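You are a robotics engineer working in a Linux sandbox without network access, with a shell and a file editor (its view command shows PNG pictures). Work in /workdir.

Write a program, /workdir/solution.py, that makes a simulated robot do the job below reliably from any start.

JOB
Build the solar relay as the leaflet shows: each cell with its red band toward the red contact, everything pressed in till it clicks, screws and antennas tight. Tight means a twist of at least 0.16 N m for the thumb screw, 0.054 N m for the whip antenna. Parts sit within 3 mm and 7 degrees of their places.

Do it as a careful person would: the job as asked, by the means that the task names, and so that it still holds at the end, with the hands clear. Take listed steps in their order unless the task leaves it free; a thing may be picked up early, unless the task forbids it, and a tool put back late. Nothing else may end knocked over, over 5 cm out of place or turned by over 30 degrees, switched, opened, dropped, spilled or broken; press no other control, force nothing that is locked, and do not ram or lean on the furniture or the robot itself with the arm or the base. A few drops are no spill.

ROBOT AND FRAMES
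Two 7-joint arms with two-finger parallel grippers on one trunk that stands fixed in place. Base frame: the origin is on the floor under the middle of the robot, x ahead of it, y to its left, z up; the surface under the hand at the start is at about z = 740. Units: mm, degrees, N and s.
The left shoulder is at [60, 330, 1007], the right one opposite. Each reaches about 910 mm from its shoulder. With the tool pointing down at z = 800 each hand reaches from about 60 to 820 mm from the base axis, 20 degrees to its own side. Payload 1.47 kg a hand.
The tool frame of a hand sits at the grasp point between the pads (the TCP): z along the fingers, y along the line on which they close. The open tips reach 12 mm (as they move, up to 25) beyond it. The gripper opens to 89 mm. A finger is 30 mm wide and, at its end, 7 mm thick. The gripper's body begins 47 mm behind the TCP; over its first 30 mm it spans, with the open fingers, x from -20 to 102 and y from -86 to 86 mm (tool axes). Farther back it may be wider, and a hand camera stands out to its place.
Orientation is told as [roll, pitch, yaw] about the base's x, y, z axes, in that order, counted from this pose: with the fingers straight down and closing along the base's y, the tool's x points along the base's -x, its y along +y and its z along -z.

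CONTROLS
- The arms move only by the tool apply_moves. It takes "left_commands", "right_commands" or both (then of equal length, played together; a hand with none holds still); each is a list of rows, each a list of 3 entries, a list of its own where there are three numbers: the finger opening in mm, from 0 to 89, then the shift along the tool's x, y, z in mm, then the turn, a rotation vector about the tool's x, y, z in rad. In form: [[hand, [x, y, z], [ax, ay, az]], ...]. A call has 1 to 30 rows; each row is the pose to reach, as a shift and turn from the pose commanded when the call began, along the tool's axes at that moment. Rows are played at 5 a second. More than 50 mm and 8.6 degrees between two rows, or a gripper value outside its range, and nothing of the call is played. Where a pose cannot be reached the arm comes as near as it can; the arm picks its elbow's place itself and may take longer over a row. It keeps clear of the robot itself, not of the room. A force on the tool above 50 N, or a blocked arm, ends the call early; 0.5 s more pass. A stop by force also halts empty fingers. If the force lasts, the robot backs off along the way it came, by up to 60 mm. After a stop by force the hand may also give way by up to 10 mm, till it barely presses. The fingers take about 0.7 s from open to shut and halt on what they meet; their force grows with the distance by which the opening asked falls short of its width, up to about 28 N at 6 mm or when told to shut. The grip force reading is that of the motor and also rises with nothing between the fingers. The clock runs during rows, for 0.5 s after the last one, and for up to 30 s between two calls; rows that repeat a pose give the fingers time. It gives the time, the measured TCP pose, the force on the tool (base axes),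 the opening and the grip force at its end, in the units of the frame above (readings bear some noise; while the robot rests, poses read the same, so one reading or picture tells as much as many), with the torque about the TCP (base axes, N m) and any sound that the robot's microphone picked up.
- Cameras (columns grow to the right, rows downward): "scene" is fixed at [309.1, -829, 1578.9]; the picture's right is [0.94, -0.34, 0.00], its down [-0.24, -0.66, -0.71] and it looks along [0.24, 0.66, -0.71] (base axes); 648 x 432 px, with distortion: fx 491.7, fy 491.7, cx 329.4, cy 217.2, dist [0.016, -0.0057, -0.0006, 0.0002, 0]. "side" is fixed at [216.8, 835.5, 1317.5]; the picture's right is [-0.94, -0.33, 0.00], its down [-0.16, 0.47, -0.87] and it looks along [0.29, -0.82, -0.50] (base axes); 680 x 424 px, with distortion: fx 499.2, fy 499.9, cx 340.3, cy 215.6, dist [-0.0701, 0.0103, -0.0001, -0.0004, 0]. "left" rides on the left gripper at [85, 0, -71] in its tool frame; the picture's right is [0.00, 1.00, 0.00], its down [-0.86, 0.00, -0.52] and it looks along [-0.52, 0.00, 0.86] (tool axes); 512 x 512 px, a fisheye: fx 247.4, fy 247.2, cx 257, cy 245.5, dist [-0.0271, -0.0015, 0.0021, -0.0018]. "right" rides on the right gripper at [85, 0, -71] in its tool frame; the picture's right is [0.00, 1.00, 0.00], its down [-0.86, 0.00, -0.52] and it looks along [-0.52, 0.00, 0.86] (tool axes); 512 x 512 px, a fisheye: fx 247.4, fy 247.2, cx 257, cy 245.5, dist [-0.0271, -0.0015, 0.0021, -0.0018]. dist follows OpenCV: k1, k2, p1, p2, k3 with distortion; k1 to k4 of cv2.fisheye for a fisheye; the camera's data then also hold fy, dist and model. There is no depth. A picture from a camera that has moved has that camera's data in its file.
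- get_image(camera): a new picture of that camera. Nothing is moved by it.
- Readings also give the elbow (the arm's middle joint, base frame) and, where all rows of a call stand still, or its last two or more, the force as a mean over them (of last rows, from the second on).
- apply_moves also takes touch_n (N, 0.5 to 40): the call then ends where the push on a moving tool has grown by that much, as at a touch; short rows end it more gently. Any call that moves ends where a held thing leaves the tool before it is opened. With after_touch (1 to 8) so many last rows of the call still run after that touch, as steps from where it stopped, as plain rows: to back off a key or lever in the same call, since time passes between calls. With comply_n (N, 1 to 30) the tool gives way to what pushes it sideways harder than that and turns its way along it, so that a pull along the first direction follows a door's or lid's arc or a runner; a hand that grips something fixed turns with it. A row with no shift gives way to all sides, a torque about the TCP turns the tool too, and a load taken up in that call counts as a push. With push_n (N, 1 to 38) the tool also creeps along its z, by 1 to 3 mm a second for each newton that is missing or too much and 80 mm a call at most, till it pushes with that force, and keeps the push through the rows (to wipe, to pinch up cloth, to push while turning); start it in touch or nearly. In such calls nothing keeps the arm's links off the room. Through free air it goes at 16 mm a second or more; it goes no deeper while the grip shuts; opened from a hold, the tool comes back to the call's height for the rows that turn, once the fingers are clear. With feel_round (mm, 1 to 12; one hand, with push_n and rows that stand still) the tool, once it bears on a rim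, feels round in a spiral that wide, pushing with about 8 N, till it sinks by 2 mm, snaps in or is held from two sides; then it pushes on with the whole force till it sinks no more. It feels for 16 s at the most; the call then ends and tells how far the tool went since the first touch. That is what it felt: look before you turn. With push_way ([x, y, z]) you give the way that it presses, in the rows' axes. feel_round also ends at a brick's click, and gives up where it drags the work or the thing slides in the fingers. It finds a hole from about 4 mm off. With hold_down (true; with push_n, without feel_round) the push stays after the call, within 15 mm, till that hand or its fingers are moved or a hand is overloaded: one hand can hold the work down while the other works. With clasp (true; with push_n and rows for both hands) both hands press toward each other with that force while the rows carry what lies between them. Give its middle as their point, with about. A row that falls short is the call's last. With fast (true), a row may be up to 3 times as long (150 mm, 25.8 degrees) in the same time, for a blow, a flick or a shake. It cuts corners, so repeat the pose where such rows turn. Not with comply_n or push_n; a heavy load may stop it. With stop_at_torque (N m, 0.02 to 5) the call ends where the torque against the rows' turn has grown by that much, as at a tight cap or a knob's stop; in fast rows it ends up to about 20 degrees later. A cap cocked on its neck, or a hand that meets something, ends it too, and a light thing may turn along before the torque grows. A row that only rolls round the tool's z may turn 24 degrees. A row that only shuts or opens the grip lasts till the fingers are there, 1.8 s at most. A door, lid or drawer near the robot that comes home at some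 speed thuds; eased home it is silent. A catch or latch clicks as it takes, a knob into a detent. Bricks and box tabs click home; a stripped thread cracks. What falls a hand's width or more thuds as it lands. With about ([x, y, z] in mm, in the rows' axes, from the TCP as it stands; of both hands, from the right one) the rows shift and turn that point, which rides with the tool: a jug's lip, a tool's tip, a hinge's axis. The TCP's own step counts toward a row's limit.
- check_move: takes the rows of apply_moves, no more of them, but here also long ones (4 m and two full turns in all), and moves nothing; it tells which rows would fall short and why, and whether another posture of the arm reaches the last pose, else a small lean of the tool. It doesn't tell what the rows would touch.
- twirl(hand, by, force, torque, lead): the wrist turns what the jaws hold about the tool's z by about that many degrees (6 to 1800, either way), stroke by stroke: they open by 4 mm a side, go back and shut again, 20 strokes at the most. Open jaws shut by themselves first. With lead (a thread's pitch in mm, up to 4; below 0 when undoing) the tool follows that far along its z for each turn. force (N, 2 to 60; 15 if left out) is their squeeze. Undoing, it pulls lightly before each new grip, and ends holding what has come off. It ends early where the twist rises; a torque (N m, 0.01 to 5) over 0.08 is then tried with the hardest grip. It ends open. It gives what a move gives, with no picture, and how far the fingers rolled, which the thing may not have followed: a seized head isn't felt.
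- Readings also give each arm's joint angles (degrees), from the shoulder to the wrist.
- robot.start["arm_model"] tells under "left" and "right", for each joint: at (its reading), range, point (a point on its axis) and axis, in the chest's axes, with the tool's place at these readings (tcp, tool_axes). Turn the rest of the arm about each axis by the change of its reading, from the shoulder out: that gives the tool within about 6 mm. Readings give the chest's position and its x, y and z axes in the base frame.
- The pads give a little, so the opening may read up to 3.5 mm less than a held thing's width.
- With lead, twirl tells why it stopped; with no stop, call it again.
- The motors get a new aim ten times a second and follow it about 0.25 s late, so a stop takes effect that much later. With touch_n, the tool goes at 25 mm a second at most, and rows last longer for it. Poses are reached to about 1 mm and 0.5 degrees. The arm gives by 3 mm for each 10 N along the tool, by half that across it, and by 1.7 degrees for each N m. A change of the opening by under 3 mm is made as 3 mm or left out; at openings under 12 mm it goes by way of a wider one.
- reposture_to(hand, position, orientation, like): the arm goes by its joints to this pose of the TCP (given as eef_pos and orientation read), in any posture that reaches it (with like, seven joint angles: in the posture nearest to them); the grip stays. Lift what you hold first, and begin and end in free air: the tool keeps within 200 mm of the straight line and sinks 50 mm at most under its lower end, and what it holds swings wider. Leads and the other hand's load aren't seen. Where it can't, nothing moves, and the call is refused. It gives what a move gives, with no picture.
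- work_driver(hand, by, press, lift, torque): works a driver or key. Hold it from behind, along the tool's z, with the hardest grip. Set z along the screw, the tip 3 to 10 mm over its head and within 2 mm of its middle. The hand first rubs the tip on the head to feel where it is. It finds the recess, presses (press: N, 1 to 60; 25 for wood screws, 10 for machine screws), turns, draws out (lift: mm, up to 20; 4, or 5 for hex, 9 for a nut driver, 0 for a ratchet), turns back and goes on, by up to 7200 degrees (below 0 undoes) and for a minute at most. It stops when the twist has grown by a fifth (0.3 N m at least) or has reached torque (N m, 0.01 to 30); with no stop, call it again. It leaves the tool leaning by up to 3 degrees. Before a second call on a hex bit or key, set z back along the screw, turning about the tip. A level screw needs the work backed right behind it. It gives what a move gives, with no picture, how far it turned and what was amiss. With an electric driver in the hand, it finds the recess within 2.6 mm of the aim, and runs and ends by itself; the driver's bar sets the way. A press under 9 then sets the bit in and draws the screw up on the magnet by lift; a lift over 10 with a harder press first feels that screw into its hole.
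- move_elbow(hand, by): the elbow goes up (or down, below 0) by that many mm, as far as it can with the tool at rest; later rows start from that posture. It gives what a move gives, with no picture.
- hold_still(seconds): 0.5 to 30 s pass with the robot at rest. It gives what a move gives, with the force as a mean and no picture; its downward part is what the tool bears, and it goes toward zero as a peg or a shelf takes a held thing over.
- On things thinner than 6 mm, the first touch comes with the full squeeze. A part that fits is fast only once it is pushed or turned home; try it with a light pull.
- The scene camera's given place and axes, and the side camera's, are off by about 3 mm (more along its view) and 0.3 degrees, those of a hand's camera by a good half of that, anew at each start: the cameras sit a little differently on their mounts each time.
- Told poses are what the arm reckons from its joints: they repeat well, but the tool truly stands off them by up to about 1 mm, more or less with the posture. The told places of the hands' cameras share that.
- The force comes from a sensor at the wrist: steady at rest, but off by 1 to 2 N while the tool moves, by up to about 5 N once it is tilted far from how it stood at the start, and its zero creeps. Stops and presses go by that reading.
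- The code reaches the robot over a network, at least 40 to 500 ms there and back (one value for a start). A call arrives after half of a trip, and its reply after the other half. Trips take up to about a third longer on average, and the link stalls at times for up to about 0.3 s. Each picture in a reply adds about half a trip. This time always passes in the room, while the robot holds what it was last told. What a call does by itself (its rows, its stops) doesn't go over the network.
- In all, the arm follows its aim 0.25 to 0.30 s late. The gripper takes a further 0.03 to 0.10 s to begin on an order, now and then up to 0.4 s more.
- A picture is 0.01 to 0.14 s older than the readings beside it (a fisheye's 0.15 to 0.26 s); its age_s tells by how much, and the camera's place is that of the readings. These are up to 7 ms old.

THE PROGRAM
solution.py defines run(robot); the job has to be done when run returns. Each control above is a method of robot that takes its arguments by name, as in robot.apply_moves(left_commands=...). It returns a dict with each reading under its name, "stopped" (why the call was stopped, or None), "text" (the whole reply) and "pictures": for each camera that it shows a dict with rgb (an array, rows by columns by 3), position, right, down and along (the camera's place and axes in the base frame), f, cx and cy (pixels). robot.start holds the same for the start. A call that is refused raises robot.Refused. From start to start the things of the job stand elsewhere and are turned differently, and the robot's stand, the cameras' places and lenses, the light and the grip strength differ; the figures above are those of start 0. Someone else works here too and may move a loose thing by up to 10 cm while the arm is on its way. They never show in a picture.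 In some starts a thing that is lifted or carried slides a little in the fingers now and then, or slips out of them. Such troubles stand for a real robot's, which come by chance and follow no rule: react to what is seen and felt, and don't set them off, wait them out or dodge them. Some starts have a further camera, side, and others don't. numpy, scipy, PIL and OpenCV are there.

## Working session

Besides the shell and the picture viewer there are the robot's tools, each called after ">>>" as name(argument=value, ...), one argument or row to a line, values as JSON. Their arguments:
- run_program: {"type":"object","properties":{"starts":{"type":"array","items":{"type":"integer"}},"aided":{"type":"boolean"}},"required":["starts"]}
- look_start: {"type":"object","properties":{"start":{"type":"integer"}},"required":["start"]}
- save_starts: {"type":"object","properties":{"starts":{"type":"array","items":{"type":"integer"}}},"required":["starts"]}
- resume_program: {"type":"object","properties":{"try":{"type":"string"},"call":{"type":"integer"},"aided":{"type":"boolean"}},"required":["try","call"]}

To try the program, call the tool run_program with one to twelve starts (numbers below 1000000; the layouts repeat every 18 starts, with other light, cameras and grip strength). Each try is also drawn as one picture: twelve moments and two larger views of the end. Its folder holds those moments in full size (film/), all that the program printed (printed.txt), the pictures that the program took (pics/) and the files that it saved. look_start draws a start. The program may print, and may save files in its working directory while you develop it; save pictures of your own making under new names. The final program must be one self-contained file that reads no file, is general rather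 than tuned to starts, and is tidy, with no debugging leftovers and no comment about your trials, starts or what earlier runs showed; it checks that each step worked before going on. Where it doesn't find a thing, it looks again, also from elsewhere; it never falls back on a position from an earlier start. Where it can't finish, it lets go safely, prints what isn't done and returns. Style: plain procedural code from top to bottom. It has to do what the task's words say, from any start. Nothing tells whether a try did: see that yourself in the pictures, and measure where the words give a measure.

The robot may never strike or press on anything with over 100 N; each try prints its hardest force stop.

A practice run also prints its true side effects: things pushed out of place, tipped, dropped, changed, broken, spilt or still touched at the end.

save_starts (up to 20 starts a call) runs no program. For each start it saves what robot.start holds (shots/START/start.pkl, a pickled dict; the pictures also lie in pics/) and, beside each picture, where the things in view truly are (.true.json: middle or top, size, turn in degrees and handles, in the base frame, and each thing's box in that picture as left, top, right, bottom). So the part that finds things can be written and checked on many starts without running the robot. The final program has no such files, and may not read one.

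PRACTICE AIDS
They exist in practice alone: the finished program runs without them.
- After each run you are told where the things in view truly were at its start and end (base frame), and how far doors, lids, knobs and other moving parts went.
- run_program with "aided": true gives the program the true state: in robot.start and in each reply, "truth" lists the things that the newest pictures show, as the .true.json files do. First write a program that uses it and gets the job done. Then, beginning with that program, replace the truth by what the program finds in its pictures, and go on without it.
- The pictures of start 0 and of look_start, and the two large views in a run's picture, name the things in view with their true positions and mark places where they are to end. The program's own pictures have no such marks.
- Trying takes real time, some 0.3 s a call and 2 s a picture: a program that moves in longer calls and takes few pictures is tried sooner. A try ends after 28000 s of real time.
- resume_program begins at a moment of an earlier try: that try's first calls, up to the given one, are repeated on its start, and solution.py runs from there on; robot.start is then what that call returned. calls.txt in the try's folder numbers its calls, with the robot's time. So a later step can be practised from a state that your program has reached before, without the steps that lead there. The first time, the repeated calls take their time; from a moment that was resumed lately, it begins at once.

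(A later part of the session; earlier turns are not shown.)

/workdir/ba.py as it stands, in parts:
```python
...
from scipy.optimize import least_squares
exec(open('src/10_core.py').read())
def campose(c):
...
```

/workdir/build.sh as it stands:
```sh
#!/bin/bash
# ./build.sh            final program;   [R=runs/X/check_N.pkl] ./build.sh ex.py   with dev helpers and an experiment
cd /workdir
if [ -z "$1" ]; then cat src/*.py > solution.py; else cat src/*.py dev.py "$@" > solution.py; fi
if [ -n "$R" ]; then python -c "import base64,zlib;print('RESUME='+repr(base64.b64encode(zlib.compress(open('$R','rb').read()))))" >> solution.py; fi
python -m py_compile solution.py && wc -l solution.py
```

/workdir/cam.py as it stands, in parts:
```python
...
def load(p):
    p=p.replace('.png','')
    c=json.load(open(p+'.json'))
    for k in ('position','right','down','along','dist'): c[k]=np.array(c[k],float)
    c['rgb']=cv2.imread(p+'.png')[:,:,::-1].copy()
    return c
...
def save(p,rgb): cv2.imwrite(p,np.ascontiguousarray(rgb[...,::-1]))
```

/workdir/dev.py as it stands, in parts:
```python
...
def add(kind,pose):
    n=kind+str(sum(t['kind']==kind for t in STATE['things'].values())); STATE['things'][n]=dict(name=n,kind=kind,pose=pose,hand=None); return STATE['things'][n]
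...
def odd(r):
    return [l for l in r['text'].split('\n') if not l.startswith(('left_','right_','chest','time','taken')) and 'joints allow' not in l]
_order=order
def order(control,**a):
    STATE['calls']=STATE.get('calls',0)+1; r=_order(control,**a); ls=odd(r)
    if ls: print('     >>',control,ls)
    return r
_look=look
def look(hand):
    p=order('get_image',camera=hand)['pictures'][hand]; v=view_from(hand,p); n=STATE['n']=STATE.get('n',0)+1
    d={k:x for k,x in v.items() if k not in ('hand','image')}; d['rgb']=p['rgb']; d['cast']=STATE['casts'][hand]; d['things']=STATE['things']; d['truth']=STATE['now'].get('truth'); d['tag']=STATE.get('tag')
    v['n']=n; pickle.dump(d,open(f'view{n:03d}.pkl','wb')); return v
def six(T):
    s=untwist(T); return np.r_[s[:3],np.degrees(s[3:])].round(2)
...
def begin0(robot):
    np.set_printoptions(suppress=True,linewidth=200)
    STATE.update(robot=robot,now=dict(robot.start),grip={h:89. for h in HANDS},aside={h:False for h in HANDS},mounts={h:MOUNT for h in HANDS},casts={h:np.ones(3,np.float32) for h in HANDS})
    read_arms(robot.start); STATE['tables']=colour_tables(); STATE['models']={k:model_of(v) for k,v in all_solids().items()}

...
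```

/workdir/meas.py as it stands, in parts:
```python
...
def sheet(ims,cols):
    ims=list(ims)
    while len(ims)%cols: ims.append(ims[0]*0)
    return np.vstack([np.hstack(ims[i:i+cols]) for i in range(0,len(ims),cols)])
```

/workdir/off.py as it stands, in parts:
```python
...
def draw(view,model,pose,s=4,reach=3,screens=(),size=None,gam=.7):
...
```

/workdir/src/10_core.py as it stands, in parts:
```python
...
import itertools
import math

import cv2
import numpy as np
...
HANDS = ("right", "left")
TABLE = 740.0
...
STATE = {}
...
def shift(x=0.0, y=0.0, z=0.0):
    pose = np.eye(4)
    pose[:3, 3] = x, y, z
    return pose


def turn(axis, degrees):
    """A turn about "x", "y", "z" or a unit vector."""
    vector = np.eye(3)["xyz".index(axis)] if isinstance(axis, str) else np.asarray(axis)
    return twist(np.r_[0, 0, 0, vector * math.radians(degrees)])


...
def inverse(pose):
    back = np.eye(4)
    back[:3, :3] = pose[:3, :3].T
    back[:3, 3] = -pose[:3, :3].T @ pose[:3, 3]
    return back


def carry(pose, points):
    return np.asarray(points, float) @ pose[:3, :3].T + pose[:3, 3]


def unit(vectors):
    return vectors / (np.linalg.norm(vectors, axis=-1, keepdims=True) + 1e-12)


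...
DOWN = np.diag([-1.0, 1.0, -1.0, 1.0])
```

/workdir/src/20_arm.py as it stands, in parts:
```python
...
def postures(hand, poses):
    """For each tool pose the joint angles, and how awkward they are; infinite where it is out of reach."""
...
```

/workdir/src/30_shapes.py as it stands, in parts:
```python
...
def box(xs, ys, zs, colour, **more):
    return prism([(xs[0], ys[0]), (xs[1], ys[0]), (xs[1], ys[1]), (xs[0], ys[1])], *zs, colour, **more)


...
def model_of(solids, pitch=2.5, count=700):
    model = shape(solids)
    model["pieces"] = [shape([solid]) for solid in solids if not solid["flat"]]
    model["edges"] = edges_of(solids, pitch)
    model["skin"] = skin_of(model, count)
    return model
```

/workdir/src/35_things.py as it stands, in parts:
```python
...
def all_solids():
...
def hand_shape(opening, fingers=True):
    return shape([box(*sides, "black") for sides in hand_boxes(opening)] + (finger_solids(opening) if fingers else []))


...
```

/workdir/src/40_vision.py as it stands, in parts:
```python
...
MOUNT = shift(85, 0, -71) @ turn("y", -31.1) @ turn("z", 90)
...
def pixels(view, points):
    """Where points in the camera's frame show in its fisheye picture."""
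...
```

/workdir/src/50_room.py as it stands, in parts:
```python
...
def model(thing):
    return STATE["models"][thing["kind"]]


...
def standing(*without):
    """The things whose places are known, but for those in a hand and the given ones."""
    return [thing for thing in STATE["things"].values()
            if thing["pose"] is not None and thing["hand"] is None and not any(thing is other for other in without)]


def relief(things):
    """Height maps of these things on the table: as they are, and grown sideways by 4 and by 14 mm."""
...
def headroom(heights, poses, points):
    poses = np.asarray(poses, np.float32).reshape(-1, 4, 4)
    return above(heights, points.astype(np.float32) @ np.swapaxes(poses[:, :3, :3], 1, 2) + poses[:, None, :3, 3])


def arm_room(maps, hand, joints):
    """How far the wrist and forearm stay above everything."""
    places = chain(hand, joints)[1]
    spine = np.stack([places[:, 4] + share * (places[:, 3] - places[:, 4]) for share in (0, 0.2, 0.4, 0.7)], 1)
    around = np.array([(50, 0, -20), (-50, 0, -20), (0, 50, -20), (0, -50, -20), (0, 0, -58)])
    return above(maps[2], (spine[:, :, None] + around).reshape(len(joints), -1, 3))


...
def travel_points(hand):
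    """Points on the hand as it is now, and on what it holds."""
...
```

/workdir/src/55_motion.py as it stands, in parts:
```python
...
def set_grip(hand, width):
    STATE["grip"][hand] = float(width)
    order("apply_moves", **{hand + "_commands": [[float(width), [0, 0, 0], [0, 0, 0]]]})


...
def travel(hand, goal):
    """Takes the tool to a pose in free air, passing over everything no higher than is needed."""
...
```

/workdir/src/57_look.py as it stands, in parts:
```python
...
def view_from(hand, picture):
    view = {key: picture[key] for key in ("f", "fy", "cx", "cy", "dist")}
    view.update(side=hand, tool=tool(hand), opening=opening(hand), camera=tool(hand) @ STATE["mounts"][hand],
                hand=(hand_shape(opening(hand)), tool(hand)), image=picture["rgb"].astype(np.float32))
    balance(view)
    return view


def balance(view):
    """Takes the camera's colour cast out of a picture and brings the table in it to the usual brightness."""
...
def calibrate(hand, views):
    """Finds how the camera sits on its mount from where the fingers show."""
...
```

```bash
cd /workdir; sed -i "s/'chest','time','taken'/'chest','time','taken','stops so far'/" dev.py; grep -v "^     >> [a-z_]* \['stops so far[^']*'\]$" runs/009_start0/printed.txt | sed "s/, 'stops so far[^']*'//; s/ T \[[^]]*\]//" | cut -c1-200 | grep -v "^   \(up\|down\|open\)" 
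```

```text
right 0.6687938799401817 [-0.32  0.07 -1.37 -0.06 -0.04 -0.01] [ 84.72805169  -0.01198148 -72.31375701]
left 0.7615022349169638 [ 1.91  0.41 -0.03 -0.09  0.   -0.04] [ 86.91022889   0.24577806 -71.02811837]
radio0 left 0.3 lean 0.0 t 5.3
   found 3 [ 0.15  0.2   1.95 -0.06  0.04 -0.6 ] 0.5
   shut [-0.16  0.54 -0.24] F [-0.1, -0.1, 0.0] open 16.0 27.9 t 30.1
   case 5 [-0.53 -1.    0.43  0.    0.08  0.11] 0.5 [ 578.  -104.5  740.4]
   inhand 5 [-0.13  0.02  0.05 -0.    0.11  0.01] 0.24
   case 6 [ 0.17  0.24 -0.06 -0.05 -0.   -0.  ] 0.47 [ 578.3 -104.6  740.4]
   over [-0.21 -0.29 10.34] F [0.1, -0.2, -0.2] open 16.0 28.0 t 49.6
   push 3 [ 0.49 -0.29  8.14] F [-1.0, 1.1, 4.0] open 16.0 28.0 t 51.6
   push 8 [ 0.09 -0.09  7.64] F [-1.3, 1.6, 7.2] open 16.0 27.6 t 53.6
   push 14 [ 0.19 -0.19  7.24] F [-6.7, 5.9, 14.9] open 16.0 28.2 t 55.6
   push 20 [ 0.29 -0.39  6.74] F [-7.6, 7.3, 19.6] open 16.0 28.2 t 57.6
   push 26 [ 0.29 -0.39  4.84] F [-11.2, 10.4, 26.4] open 16.0 28.3 t 59.5
     >> apply_moves ['heard: snap']
   push 32 [ 0.89 -0.39 -0.16] F [-13.4, 12.2, 29.2] open 16.0 27.6 t 61.5
position0 right 0.8 lean 0.0 t 66.0
   found 9 [-0.34  0.52  0.54  0.22 -0.04 -0.23] 0.43
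   shut [-0.26  0.84  0.46] F [-0.5, 0.2, 0.1] open 16.8 28.0 t 90.1
   case 11 [ 0.89  0.35 -0.61  0.09 -0.05 -0.05] 0.46 [ 578.6 -105.5  739.8]
   inhand 11 [-0.63  0.01 -0.15  0.    0.04 -0.  ] 0.26
   case 12 [-0.21  0.14  0.47  0.01 -0.03  0.01] 0.43 [ 578.7 -105.3  740.2]
   over [-1.24 -0.34 10.69] F [-0.1, 0.3, -0.1] open 16.8 27.7 t 107.5
   push 3 [-0.14  0.16  6.99] F [-0.8, 1.2, 3.3] open 16.8 27.8 t 109.6
   push 8 [0.06 0.16 5.79] F [-3.2, 0.5, 7.9] open 16.8 27.8 t 111.6
   push 14 [0.06 0.16 5.49] F [-6.5, -0.6, 14.0] open 16.8 28.0 t 113.6
   push 20 [0.16 0.26 3.99] F [-9.4, -1.5, 19.3] open 16.8 27.8 t 115.8
   push 26 [0.16 0.36 3.49] F [-11.6, -2.8, 25.5] open 16.8 27.9 t 117.8
     >> apply_moves ['heard: snap']
   push 32 [ 0.36  0.56 -1.11] F [-14.9, -3.7, 31.6] open 16.8 27.6 t 119.8
charger0 left 0.7 lean 0.0 t 124.4
   found 15 [-0.06  0.59  1.66  0.08 -0.02  0.7 ] 0.33
   shut [-0.4   0.34  0.25] F [0.1, -0.3, -0.5] open 16.0 27.9 t 146.2
   case 17 [-0.76  0.36 -0.06  0.16  0.14 -0.11] 0.47 [ 579.1 -104.6  740.2]
   inhand 17 [ 1.79  0.    0.36 -0.   -0.71  0.  ] 0.14
   case 18 [ 0.24 -0.19  0.05 -0.05 -0.14  0.03] 0.45 [ 578.9 -104.8  740.2]
   over [ 0.46  0.15 10.71] F [0.4, -2.2, 4.6] open 16.0 28.1 t 165.8
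   push 3 [ 0.46  0.15 10.71] F [0.7, -2.8, 3.6] open 16.0 28.1 t 167.8
   push 8 [ 0.26 -0.05 10.11] F [-1.3, -1.0, 7.8] open 16.0 27.6 t 169.7
   push 14 [ 0.46 -0.35  9.51] F [-4.2, 1.7, 13.7] open 16.0 28.3 t 171.7
   push 20 [ 0.56 -0.35  8.01] F [-6.9, 4.2, 20.2] open 16.0 28.0 t 173.7
   push 26 [ 0.76 -0.15  7.11] F [-7.8, 5.7, 24.9] open 16.0 28.6 t 175.8
     >> apply_moves ['heard: snap']
   push 32 [ 1.46 -0.35  2.01] F [-10.8, 8.8, 31.2] open 16.0 27.9 t 177.8
sensor0 left 0.5 lean 0.0 t 182.5
   found 21 [ 0.27 -0.61  1.17  0.26 -0.02 -0.27] 0.54
   shut [-0.1  -0.61  0.06] F [0.3, -0.3, -0.7] open 14.0 28.4 t 202.7
     >> reposture_to ['stopped (left hand): the held thing left the tool; the commanded pose is now the measured one']
TROUBLE the sensor0 slipped out of the fingers
lost [ 560.99785084 -147.35497828  797.79116663]
[{'name': 'sensor module', 'centre': [567.0, -230.0, 752.0], 'size': [28.0, 32.0, 20.0], 'yaw': -135.0, 'tilt': 152, 'foot_top_z': [736.0, 768.0]}]
TROUBLE no hand can get at the sensor0
TROUBLE no hand can get at the sensor0
fuse0 right 8.7 lean 0.0 t 210.4
   found 23 [-0.43 -0.    0.3  -0.    0.2  -0.02] 0.51
   felt [-0.38  0.07 -1.19] F [-1.9, -0.4, 3.4] open 30.8 0.0 t 238.8
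   back [-0.28  0.07 -1.19] F [-1.1, -0.3, 2.6] open 30.8 0.0 t 240.0
   shut [-0.18 -0.03 -0.89] F [-1.4, -0.5, 4.4] open 18.8 27.8 t 241.6
   inhand 25 [-0.22 -0.01  0.23 -0.    0.81  0.  ] 0.38
   pass 26 [ 0.24 -3.74 -0.61  0.33 -0.13  0.13] 0.22
   shut [0.28 0.41 0.55] F [0.3, -0.1, -1.1] open 18.8 28.6 t 264.6
   giver [399.7, -24.9, 814.4] F [-0.7, 0.6, -0.1] open 18.8 27.8 t 264.6
   taker [399.6, 24.9, 827.6] F [0.0, 0.0, -1.0] open 18.8 27.8 t 266.0
   inhand 28 [ 0.11  0.   -0.03 -0.    0.18  0.  ] 0.12
   case 29 [ 0.39 -1.34 -0.44 -0.12  0.06 -0.03] 0.51 [ 577.6 -105.2  739.8]
   inhand 29 [-0.99 -0.   -0.18  0.   -0.27 -0.  ] 0.15
   case 30 [-0.07  0.13  0.27 -0.49  0.1  -0.01] 0.42 [ 577.7 -105.1  740. ]
   over [ 0.63  0.1  10.7 ] F [0.0, 0.1, -0.9] open 18.8 27.7 t 290.5
   push 3 [ 0.93 -0.6   8.6 ] F [-0.2, -0.3, 3.1] open 18.8 28.2 t 292.5
   push 8 [ 1.23 -0.8   8.5 ] F [-2.1, 1.6, 8.3] open 18.8 27.5 t 294.5
   push 14 [ 2.63 -1.2   8.4 ] F [-2.4, 2.8, 14.1] open 18.8 28.1 t 296.5
   push 20 [ 7.73 -1.2   5.8 ] F [1.8, 3.2, 18.3] open 18.8 27.9 t 298.4
   push 26 [ 8.63 -1.1   3.6 ] F [1.2, 4.4, 25.1] open 19.2 28.2 t 300.4
   push 32 [ 9.53 -1.    1.4 ] F [-0.6, 7.3, 31.6] open 19.2 28.0 t 302.4
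     >> apply_moves ['stops so far: 1, the hardest at 50 N', 'stopped in row 3 (left hand): the force on the tool passed its limit at 50 N (the readings are from after the stop); the commanded pose is
   push 38 [ 9.03 -0.9  -1.4 ] F [0.1, -0.4, -0.5] open 19.2 28.0 t 303.8
cell0 left 1.4 lean 0.0 t 308.0
   found 33 [ 0.17  0.72 -0.41  0.23 -0.07 -0.01] 0.4
   shut [ 1.   -0.56  1.13] F [0.4, -0.4, -0.7] open 18.3 28.2 t 324.4
     >> apply_moves ['stops so far: 1, the hardest at 50 N', 'stopped in row 3 (left hand): the held thing left the tool; the commanded pose is now the measured one']
TROUBLE the cell0 slipped out of the fingers
lost [567.79401063 369.39352673 773.86416673]
[{'name': 'lithium cell', 'centre': [569.0, 369.0, 749.0], 'size': [18.0, 65.0, 18.0], 'yaw': -163.0, 'tilt': 9, 'foot_top_z': [739.0, 760.0]}, {'name': 'lithium cell', 'centre': [341.0, 111.0, 749.0]
cell0 left 1.4 lean 0.0 t 326.0
   found 35 [ 1.99  0.92  0.96 -0.45  0.51  0.  ] 0.37
   shut [-0.35  0.4  -0.19] F [0.3, -0.3, -0.3] open 18.1 28.2 t 341.4
   case 37 [-0.25  0.77 -0.1   0.43 -0.08  0.06] 0.49 [ 578.4 -104.9  739.9]
   inhand 37 [ 0.34 -0.    0.17  0.    0.98  0.01] 0.29
   case 38 [-0.01  0.34  0.41  0.13 -0.1   0.01] 0.45 [ 578.8 -104.9  740.3]
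   over [ 0.02 -0.76 17.99] F [0.1, -0.3, -1.1] open 18.1 28.0 t 357.3
   push 3 [ 0.42  0.04 10.49] F [0.3, -0.3, -0.9] open 18.1 27.7 t 359.4
   push 8 [ 0.62 -0.06  2.79] F [-3.6, 2.7, 6.9] open 18.1 28.0 t 361.4
   push 14 [ 0.92  0.54 -0.11] F [-5.8, 4.1, 12.0] open 18.1 27.6 t 363.4
   push 20 [ 0.92  0.44 -0.51] F [-9.7, 8.1, 19.6] open 18.1 27.7 t 365.3
   push 26 [ 1.02  0.24 -0.81] F [-13.7, 9.7, 26.1] open 18.1 28.2 t 367.3
   push 32 [ 2.62  0.14 -6.11] F [-13.3, 11.2, 30.5] open 18.1 28.0 t 369.3
     >> apply_moves ['heard: snap']
   push 38 [ 2.82  0.14 -8.31] F [-15.4, 13.0, 36.5] open 18.1 27.9 t 371.3
cell1 left 1.4 lean 0.0 t 376.1
   found 41 [ 0.44  1.26  0.43  0.51  0.08 -0.  ] 0.44
   shut [ 0.33 -0.74  0.06] F [0.4, -0.3, -0.5] open 18.3 28.3 t 396.1
   case 43 [-2.87 -0.06  0.    0.06  0.03  0.34] 0.46 [ 578.8 -102.   740.3]
   inhand 43 [-0.23 -0.19  0.07  0.    0.8  -0.07] 0.26
   case 44 [-0.01 -0.12  0.01  0.09  0.06 -0.04] 0.46 [ 578.7 -102.   740.3]
   over [-0.08  1.02 16.86] F [0.4, -0.6, -0.8] open 18.3 27.7 t 410.4
   push 3 [0.02 0.82 8.46] F [0.4, -0.4, -0.9] open 18.3 27.8 t 412.4
   push 8 [ 0.02 -0.08  1.16] F [-0.8, -0.2, 5.5] open 18.3 27.9 t 414.4
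     >> apply_moves ['heard: snap']
   push 14 [-0.08 -0.08 -3.74] F [-3.0, 1.6, 9.7] open 18.3 27.4 t 416.4
capsule0 right 2.4 lean 10.0 t 420.6
   found 47 [-1.64 -1.53  2.02 -0.49  0.08 -9.69] 0.37
   shut [-0.13  0.35  0.33] F [0.0, 0.0, 0.0] open 16.0 27.8 t 444.4
   case 49 [-0.2  -0.29 -0.59 -0.07 -0.09 -0.19] 0.47 [ 578.4 -101.8  739.8]
   inhand 49 [ 0.6   0.06  0.18 -0.01 -0.24  0.  ] 0.13
   case 50 [ 0.24  0.14  0.1  -0.05  0.    0.04] 0.45 [ 578.5 -102.   739.9]
   over [ 0.15  0.48 14.16] F [0.1, -0.2, -0.2] open 16.0 27.6 t 462.5
   push 3 [0.25 0.18 8.66] F [2.6, -0.2, 0.8] open 16.0 28.0 t 464.5
   push 8 [0.65 0.28 2.06] F [-3.0, -2.4, 8.7] open 16.0 27.9 t 466.5
   push 14 [0.75 0.28 2.06] F [-4.8, -4.0, 14.7] open 16.0 27.6 t 468.5
   push 20 [1.25 0.08 2.06] F [-8.6, -5.5, 21.1] open 16.0 27.9 t 470.6
   push 26 [ 1.35 -0.02  1.86] F [-11.6, -6.7, 25.8] open 16.0 27.8 t 472.6
   push 32 [ 1.25  0.18 -1.44] F [-13.3, -7.9, 31.0] open 16.0 28.2 t 474.6
   push 38 [ 1.55  0.28 -1.54] F [-16.8, -8.6, 38.6] open 16.0 27.8 t 476.7
capsule1 right 1.4 lean 0.0 t 481.2
   found 53 [-0.59  0.3   0.03  0.07 -0.07 -1.5 ] 0.31
   shut [-0.06 -0.13  0.17] F [0.0, 0.2, -0.2] open 16.0 27.9 t 501.2
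   case 55 [-0.51  0.72  0.   -0.17  0.07  0.22] 0.54 [ 579.3 -101.5  739.9]
   inhand 55 [-0.9   0.05 -0.06 -0.01  0.04  0.  ] 0.28
   case 56 [ 0.2  -0.02 -0.06 -0.11 -0.05 -0.03] 0.5 [ 579.2 -101.7  739.8]
   over [ 0.07 -0.66 15.22] F [0.1, 0.1, -0.2] open 16.0 28.1 t 517.6
   push 3 [-0.03  0.24  9.12] F [1.8, 2.2, 0.8] open 16.0 28.2 t 519.5
   push 8 [-0.13  0.04  0.22] F [-1.4, -0.2, 9.4] open 16.0 28.1 t 521.5
   push 14 [-0.03  0.04  0.22] F [-3.4, -1.3, 13.2] open 16.0 28.1 t 523.5
   push 20 [ 0.67  0.24 -0.08] F [-6.5, -3.0, 20.4] open 16.0 27.8 t 525.5
   push 26 [ 1.27  0.64 -1.18] F [-7.2, -3.3, 24.6] open 16.0 28.2 t 527.5
   push 32 [ 1.27  0.84 -1.98] F [-10.7, -5.3, 32.3] open 16.0 28.2 t 529.5
   push 38 [ 1.37  0.94 -2.08] F [-13.3, -6.8, 38.0] open 16.0 27.9 t 531.5
keeper0 right 0.5 lean 0.0 t 536.0
   found 59 [ 0.17 -0.65  1.35 -0.04  0.17  0.15] 0.73
   shut [-0.43 -0.16 -0.19] F [0.0, 0.0, -0.2] open 13.2 27.2 t 555.8
     >> reposture_to ['stops so far: 1, the hardest at 50 N', 'stopped (right hand): the held thing left the tool; the commanded pose is now the measured one']
TROUBLE the keeper0 slipped out of the fingers
lost [572.19283269  21.01091208 807.4489693 ]
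[{'name': 'cell keeper', 'centre': [588.0, 72.0, 752.0], 'size': [62.0, 13.0, 12.0], 'yaw': 85.0, 'tilt': 0, 'foot_top_z': [746.0, 758.0]}, {'name': 'cell keeper', 'centre': [690.0, 188.0, 746.0], 'si
keeper0 right 5.3 lean 0.0 t 559.6
   found 61 [ 0.65 -0.49  2.   -0.34 -0.31  0.07] 0.63
   shut [-0.81  0.12 -0.37] F [-0.4, 0.2, -0.3] open 62.0 27.6 t 578.2
   case 63 [-0.3   0.08  0.38  0.12 -0.    0.05] 0.48 [ 579.3 -101.4  740.2]
   inhand 63 [ 0.71 -0.01  0.01 -0.01 -0.02  0.01] 0.41
   case 64 [-0.01  0.06  0.05  0.13  0.   -0.02] 0.41 [ 579.4 -101.4  740.2]
   over [-0.28  0.15  9.81] F [0.0, 0.0, -0.1] open 62.0 27.3 t 594.2
   push 3 [ 0.42 -0.05  4.81] F [-1.9, -0.6, 3.6] open 62.0 27.5 t 596.3
   push 8 [0.42 0.05 4.81] F [-3.8, -1.7, 6.9] open 62.0 27.8 t 598.2
   push 14 [0.42 0.05 4.81] F [-7.5, -3.7, 13.6] open 62.0 27.8 t 600.2
   push 20 [0.42 0.05 4.71] F [-10.9, -5.6, 20.2] open 62.0 27.8 t 602.3
     >> apply_moves ['heard: snap']
   push 26 [ 0.72  0.25 -1.69] F [-14.4, -7.4, 25.8] open 62.0 28.1 t 604.2
keeper1 left 0.7 lean 0.0 t 609.5
   found 67 [-0.05 -0.16  0.79 -0.05  0.31  0.3 ] 0.71
   shut [-0.34  0.05 -0.03] F [0.2, -0.7, -0.1] open 12.7 28.0 t 633.2
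   case 69 [-0.42  0.98  0.18 -0.06  0.1  -0.03] 0.48 [ 580.4 -101.   740.4]
   inhand 69 [ 0.36 -0.06 -0.5  -0.01 -0.68 -0.03] 0.47
   case 70 [ 0.06 -0.16 -0.1  -0.08  0.01  0.04] 0.44 [ 580.2 -101.1  740.3]
   over [0.75 0.24 9.59] F [0.3, -0.6, -0.5] open 12.7 28.0 t 650.0
   push 3 [0.25 0.24 2.59] F [0.3, -0.4, -0.5] open 12.7 27.9 t 652.1
   push 8 [ 0.35 -0.36 -2.11] F [-4.5, 2.8, 9.1] open 12.7 27.4 t 654.0
   push 14 [ 0.35 -0.26 -2.11] F [-7.1, 3.8, 13.8] open 12.7 28.0 t 656.0
   push 20 [ 0.35 -0.26 -2.21] F [-10.5, 6.3, 20.2] open 12.7 27.9 t 658.1
   push 26 [ 0.35 -0.36 -2.31] F [-13.5, 8.8, 26.5] open 12.7 28.0 t 660.0
     >> apply_moves ['heard: snap']
   push 32 [ 0.25 -0.46 -2.91] F [-16.0, 12.0, 31.7] open 12.7 28.0 t 662.0
```

View /workdir/runs/009_start0/film.png

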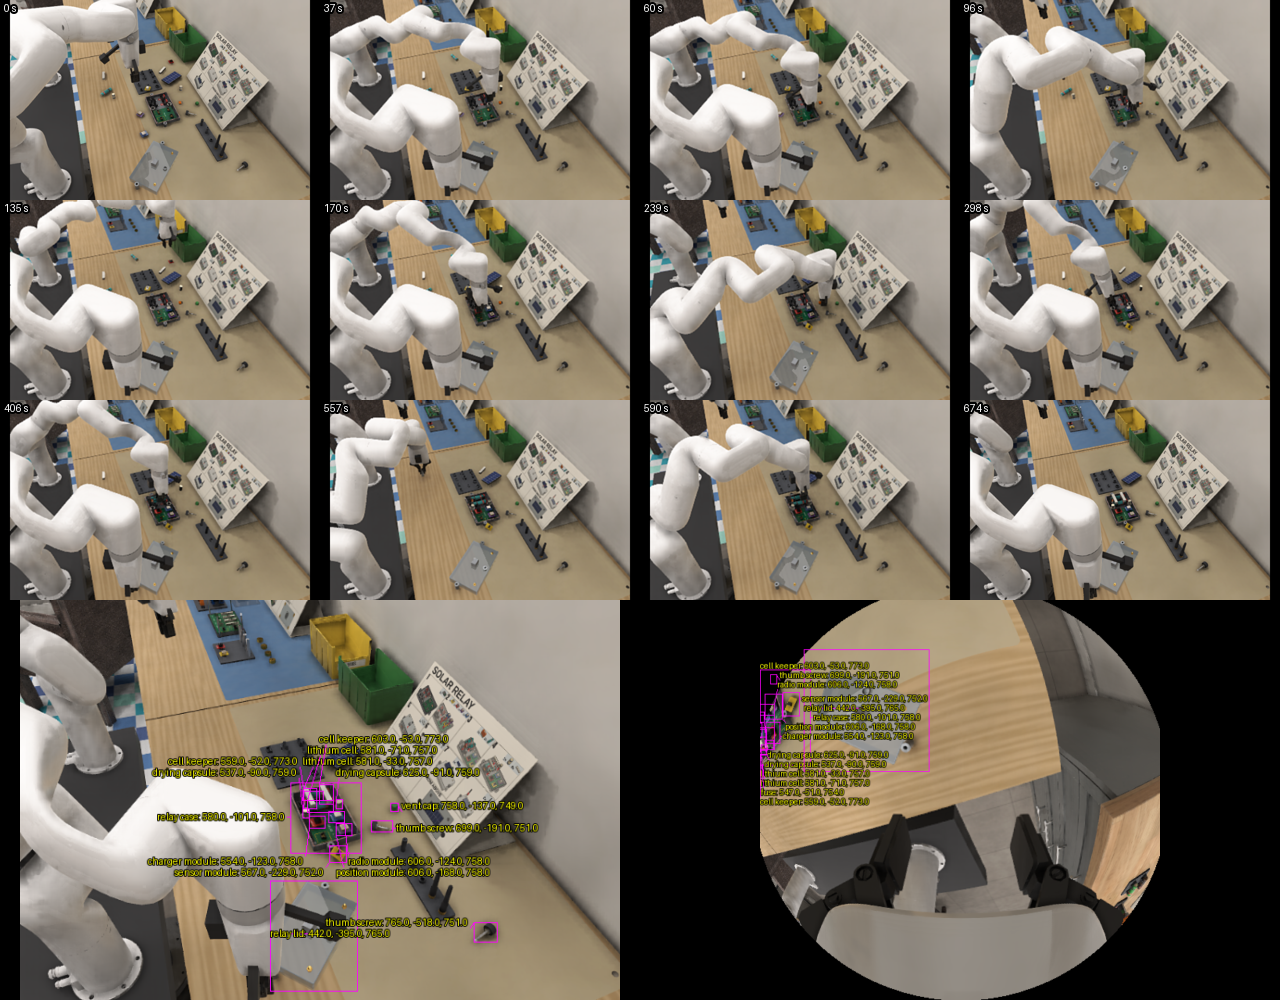

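```bash
cd /workdir && cat >> off.py <<'E'
STATE['models']={k:model_of(v) for k,v in all_solids().items()}
def V(run,n):
    d=pickle.load(open(glob.glob(f'/workdir/runs/{run:03d}_*/view{n:03d}.pkl')[0],'rb')) if isinstance(run,int) else pickle.load(open(f'{run}/view{n:03d}.pkl','rb'))
    d['image']=d['rgb'].astype(np.float32); d['hand']=(hand_shape(d['opening']),d['tool']); STATE['casts']={d['side']:d['cast']}; balance(d); return d
def crop(v,P,r=60,size=300,gam=.7):
    m=pixels(v,carry(inverse(v['camera']),[P]))[0]; s=size/(2*r); lo=m-r
    im=cv2.warpAffine(v['image'],np.array([[s,0,-lo[0]*s],[0,s,-lo[1]*s]],float),(size,size),flags=cv2.INTER_CUBIC)
    return (255*(np.clip(im,0,255)/255)**gam).astype(np.uint8)
def tagged(im,t): cv2.putText(im,str(t),(3,14),0,.45,(255,255,0),1); return im
E
cat > t2.py <<'E'
from off import *
ims=[]
for n in (5,11,17,25,26,27,28,29,30,37,49,63):
    v=V(9,n); th=v['things'][v['tag']]; 
    if th['hand']==v['side']: P=v['tool']@th['hold']
    else: P=V(9,25)['tool']@th['hold']
    ims.append(tagged(draw(v,model(th),P,size=320),n))
save('v/a.png',sheet(ims,4))
E
python t2.py; grep -A14 "^cell0 left 1.4 lean 0.0 t 326" runs/009_start0/printed.txt >/dev/null; grep -v ">>" runs/009_start0/printed.txt | grep -A16 "t 357.3" | head -9
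```

```text
   over [ 0.02 -0.76 17.99] F [0.1, -0.3, -1.1] T [0.05, 0.02, 0.0] open 18.1 28.0 t 357.3
   push 3 [ 0.42  0.04 10.49] F [0.3, -0.3, -0.9] T [0.03, 0.06, 0.0] open 18.1 27.7 t 359.4
   push 8 [ 0.62 -0.06  2.79] F [-3.6, 2.7, 6.9] T [0.09, 0.13, -0.06] open 18.1 28.0 t 361.4
   push 14 [ 0.92  0.54 -0.11] F [-5.8, 4.1, 12.0] T [0.16, 0.33, -0.26] open 18.1 27.6 t 363.4
   push 20 [ 0.92  0.44 -0.51] F [-9.7, 8.1, 19.6] T [0.27, 0.45, -0.29] open 18.1 27.7 t 365.3
   push 26 [ 1.02  0.24 -0.81] F [-13.7, 9.7, 26.1] T [0.34, 0.4, -0.28] open 18.1 28.2 t 367.3
   push 32 [ 2.62  0.14 -6.11] F [-13.3, 11.2, 30.5] T [0.28, 0.28, -0.31] open 18.1 28.0 t 369.3
   push 38 [ 2.82  0.14 -8.31] F [-15.4, 13.0, 36.5] T [0.21, 0.23, -0.38] open 18.1 27.9 t 371.3
   open [ 2.32 -0.46 -8.41] F [-0.2, -2.5, -0.8] T [0.0, 0.04, -0.02] open 23.7 0.0 t 374.2
```

View /workdir/v/a.png

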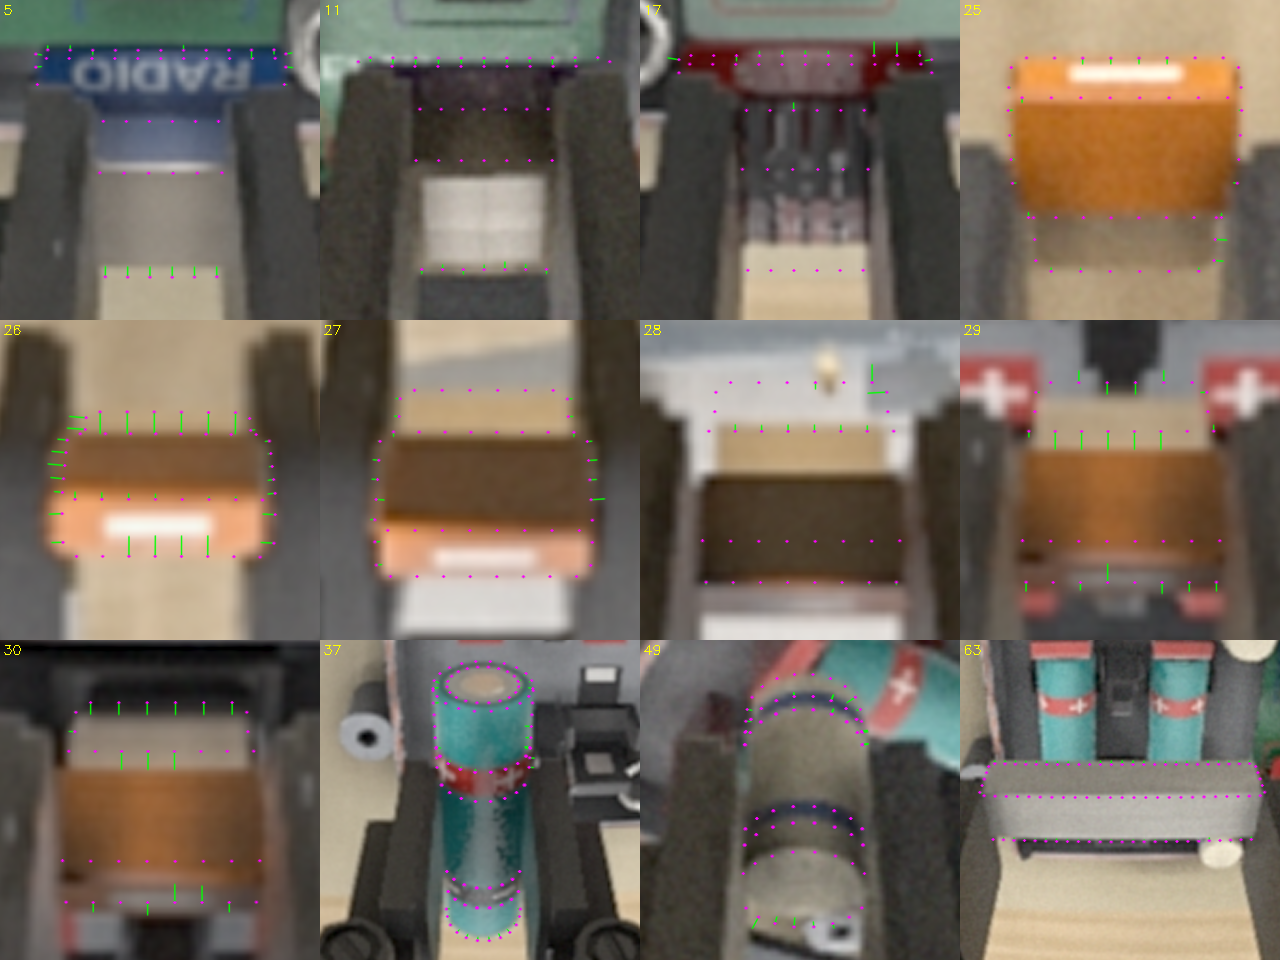

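```bash
cd /workdir && cat > t2.py <<'E'
import cv2,numpy as np
ims=[cv2.resize(cv2.imread(f'shots/{s}/pics/000_scene.png'),(420,280),interpolation=cv2.INTER_AREA) for s in range(1,17)]
for i,im in enumerate(ims): cv2.putText(im,str(i+1),(3,14),0,.5,(0,255,255),1)
cv2.imwrite('v/a.png',np.vstack([np.hstack(ims[i:i+4]) for i in range(0,16,4)]))
E
python t2.py
```

```text
(no output)
```

View /workdir/v/a.png

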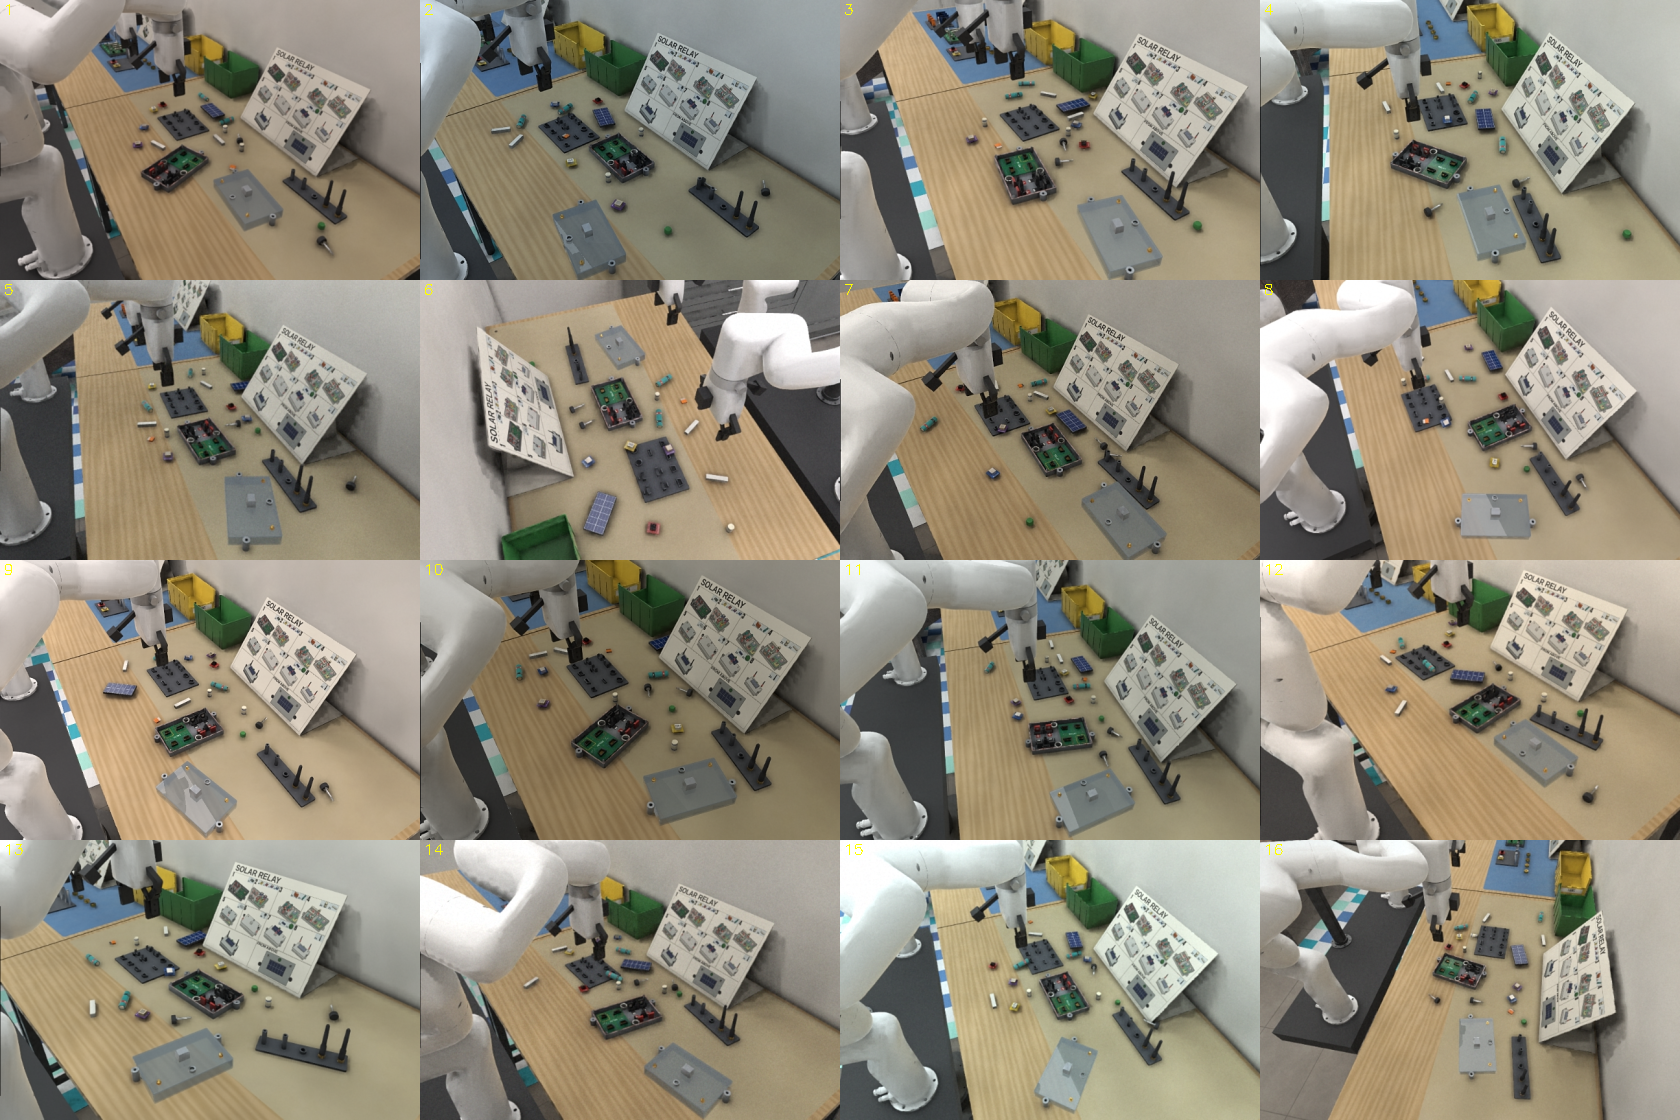

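```bash
cd /workdir && cp ex.py ex_mech.py && python - <<'E'
s=open('src/57_look.py').read()
s=s.replace('''def look(hand):
    return view_from''','''def look(hand):
    time.sleep(0.5)
    return view_from''')
s+='''

def viewpoints(hand, target, distance, maps):
    """Tool poses that put a point in the clear part of the hand's picture, and a cost for each."""
    aim = DOWN @ inverse(shift(*carry(MOUNT, [0, -0.2 * distance, distance])))
    poses = np.array([shift(*target) @ turn("z", yaw) @ turn("y", tilt) @ aim
                      for yaw in range(0, 360, 20) for tilt in (-15, 0, 20, 40, 55)])
    joints, costs = postures(hand, poses)
    room = np.minimum(headroom(maps[2], poses, travel_points(hand)), arm_room(maps, hand, joints))
    costs += np.abs(joints - STATE["now"][hand + "_joint angles"]).max(1) / 150
    return poses, np.where(room > 20, costs, np.inf)
'''
open('src/57_look.py','w').write(s)
s=open('src/10_core.py').read()
s=s.replace("import math\n","import math\nimport time\n")
open('src/10_core.py','w').write(s)
s=open('dev.py').read()
s=s.replace("    p=order('get_image',camera=hand)","    time.sleep(.5); p=order('get_image',camera=hand)")
open('dev.py','w').write(s)
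E
cat > ex_survey.py <<'E'
def run(robot):
    begin0(robot); STATE['things']={}; t0=time.time()
    STATE['models']['unseen']=model_of([box((270,1100),(-1000,700),(0,125),'grey'),box((790,1100),(-1000,700),(0,280),'grey')],100,10); add('unseen',shift(z=TABLE))
    pickle.dump(robot.start,open('start.pkl','wb'))
    for h in HANDS:
        vs=[view_from(h,robot.start['pictures'][h])]; set_grip(h,25); vs.append(look(h)); print(h,round(calibrate(h,vs),2),six(STATE['mounts'][h]@inverse(MOUNT)))
    pickle.dump(STATE['mounts'],open('mounts.pkl','wb'))
    maps=relief(standing())
    for hand,spots in (('right',[(430,-180),(430,-420),(430,-660),(690,-660),(690,-420),(690,-180)]),('left',[(430,60),(690,60),(690,300),(430,300)])):
        for x,y in spots:
            poses,costs=viewpoints(hand,(x,y,TABLE),300,maps)
            sight=unit((poses@MOUNT)[:,:3,3]-(x,y,TABLE)); costs=costs+np.degrees(np.arccos(sight[:,2].clip(-1,1)))/25
            k=costs.argmin()
            try: travel(hand,poses[k]); look(hand)
            except Trouble as e: print(e)
    print('real',round(time.time()-t0),time.strftime('%X'))
E
./build.sh ex_survey.py
```

```text
1222 solution.py
```

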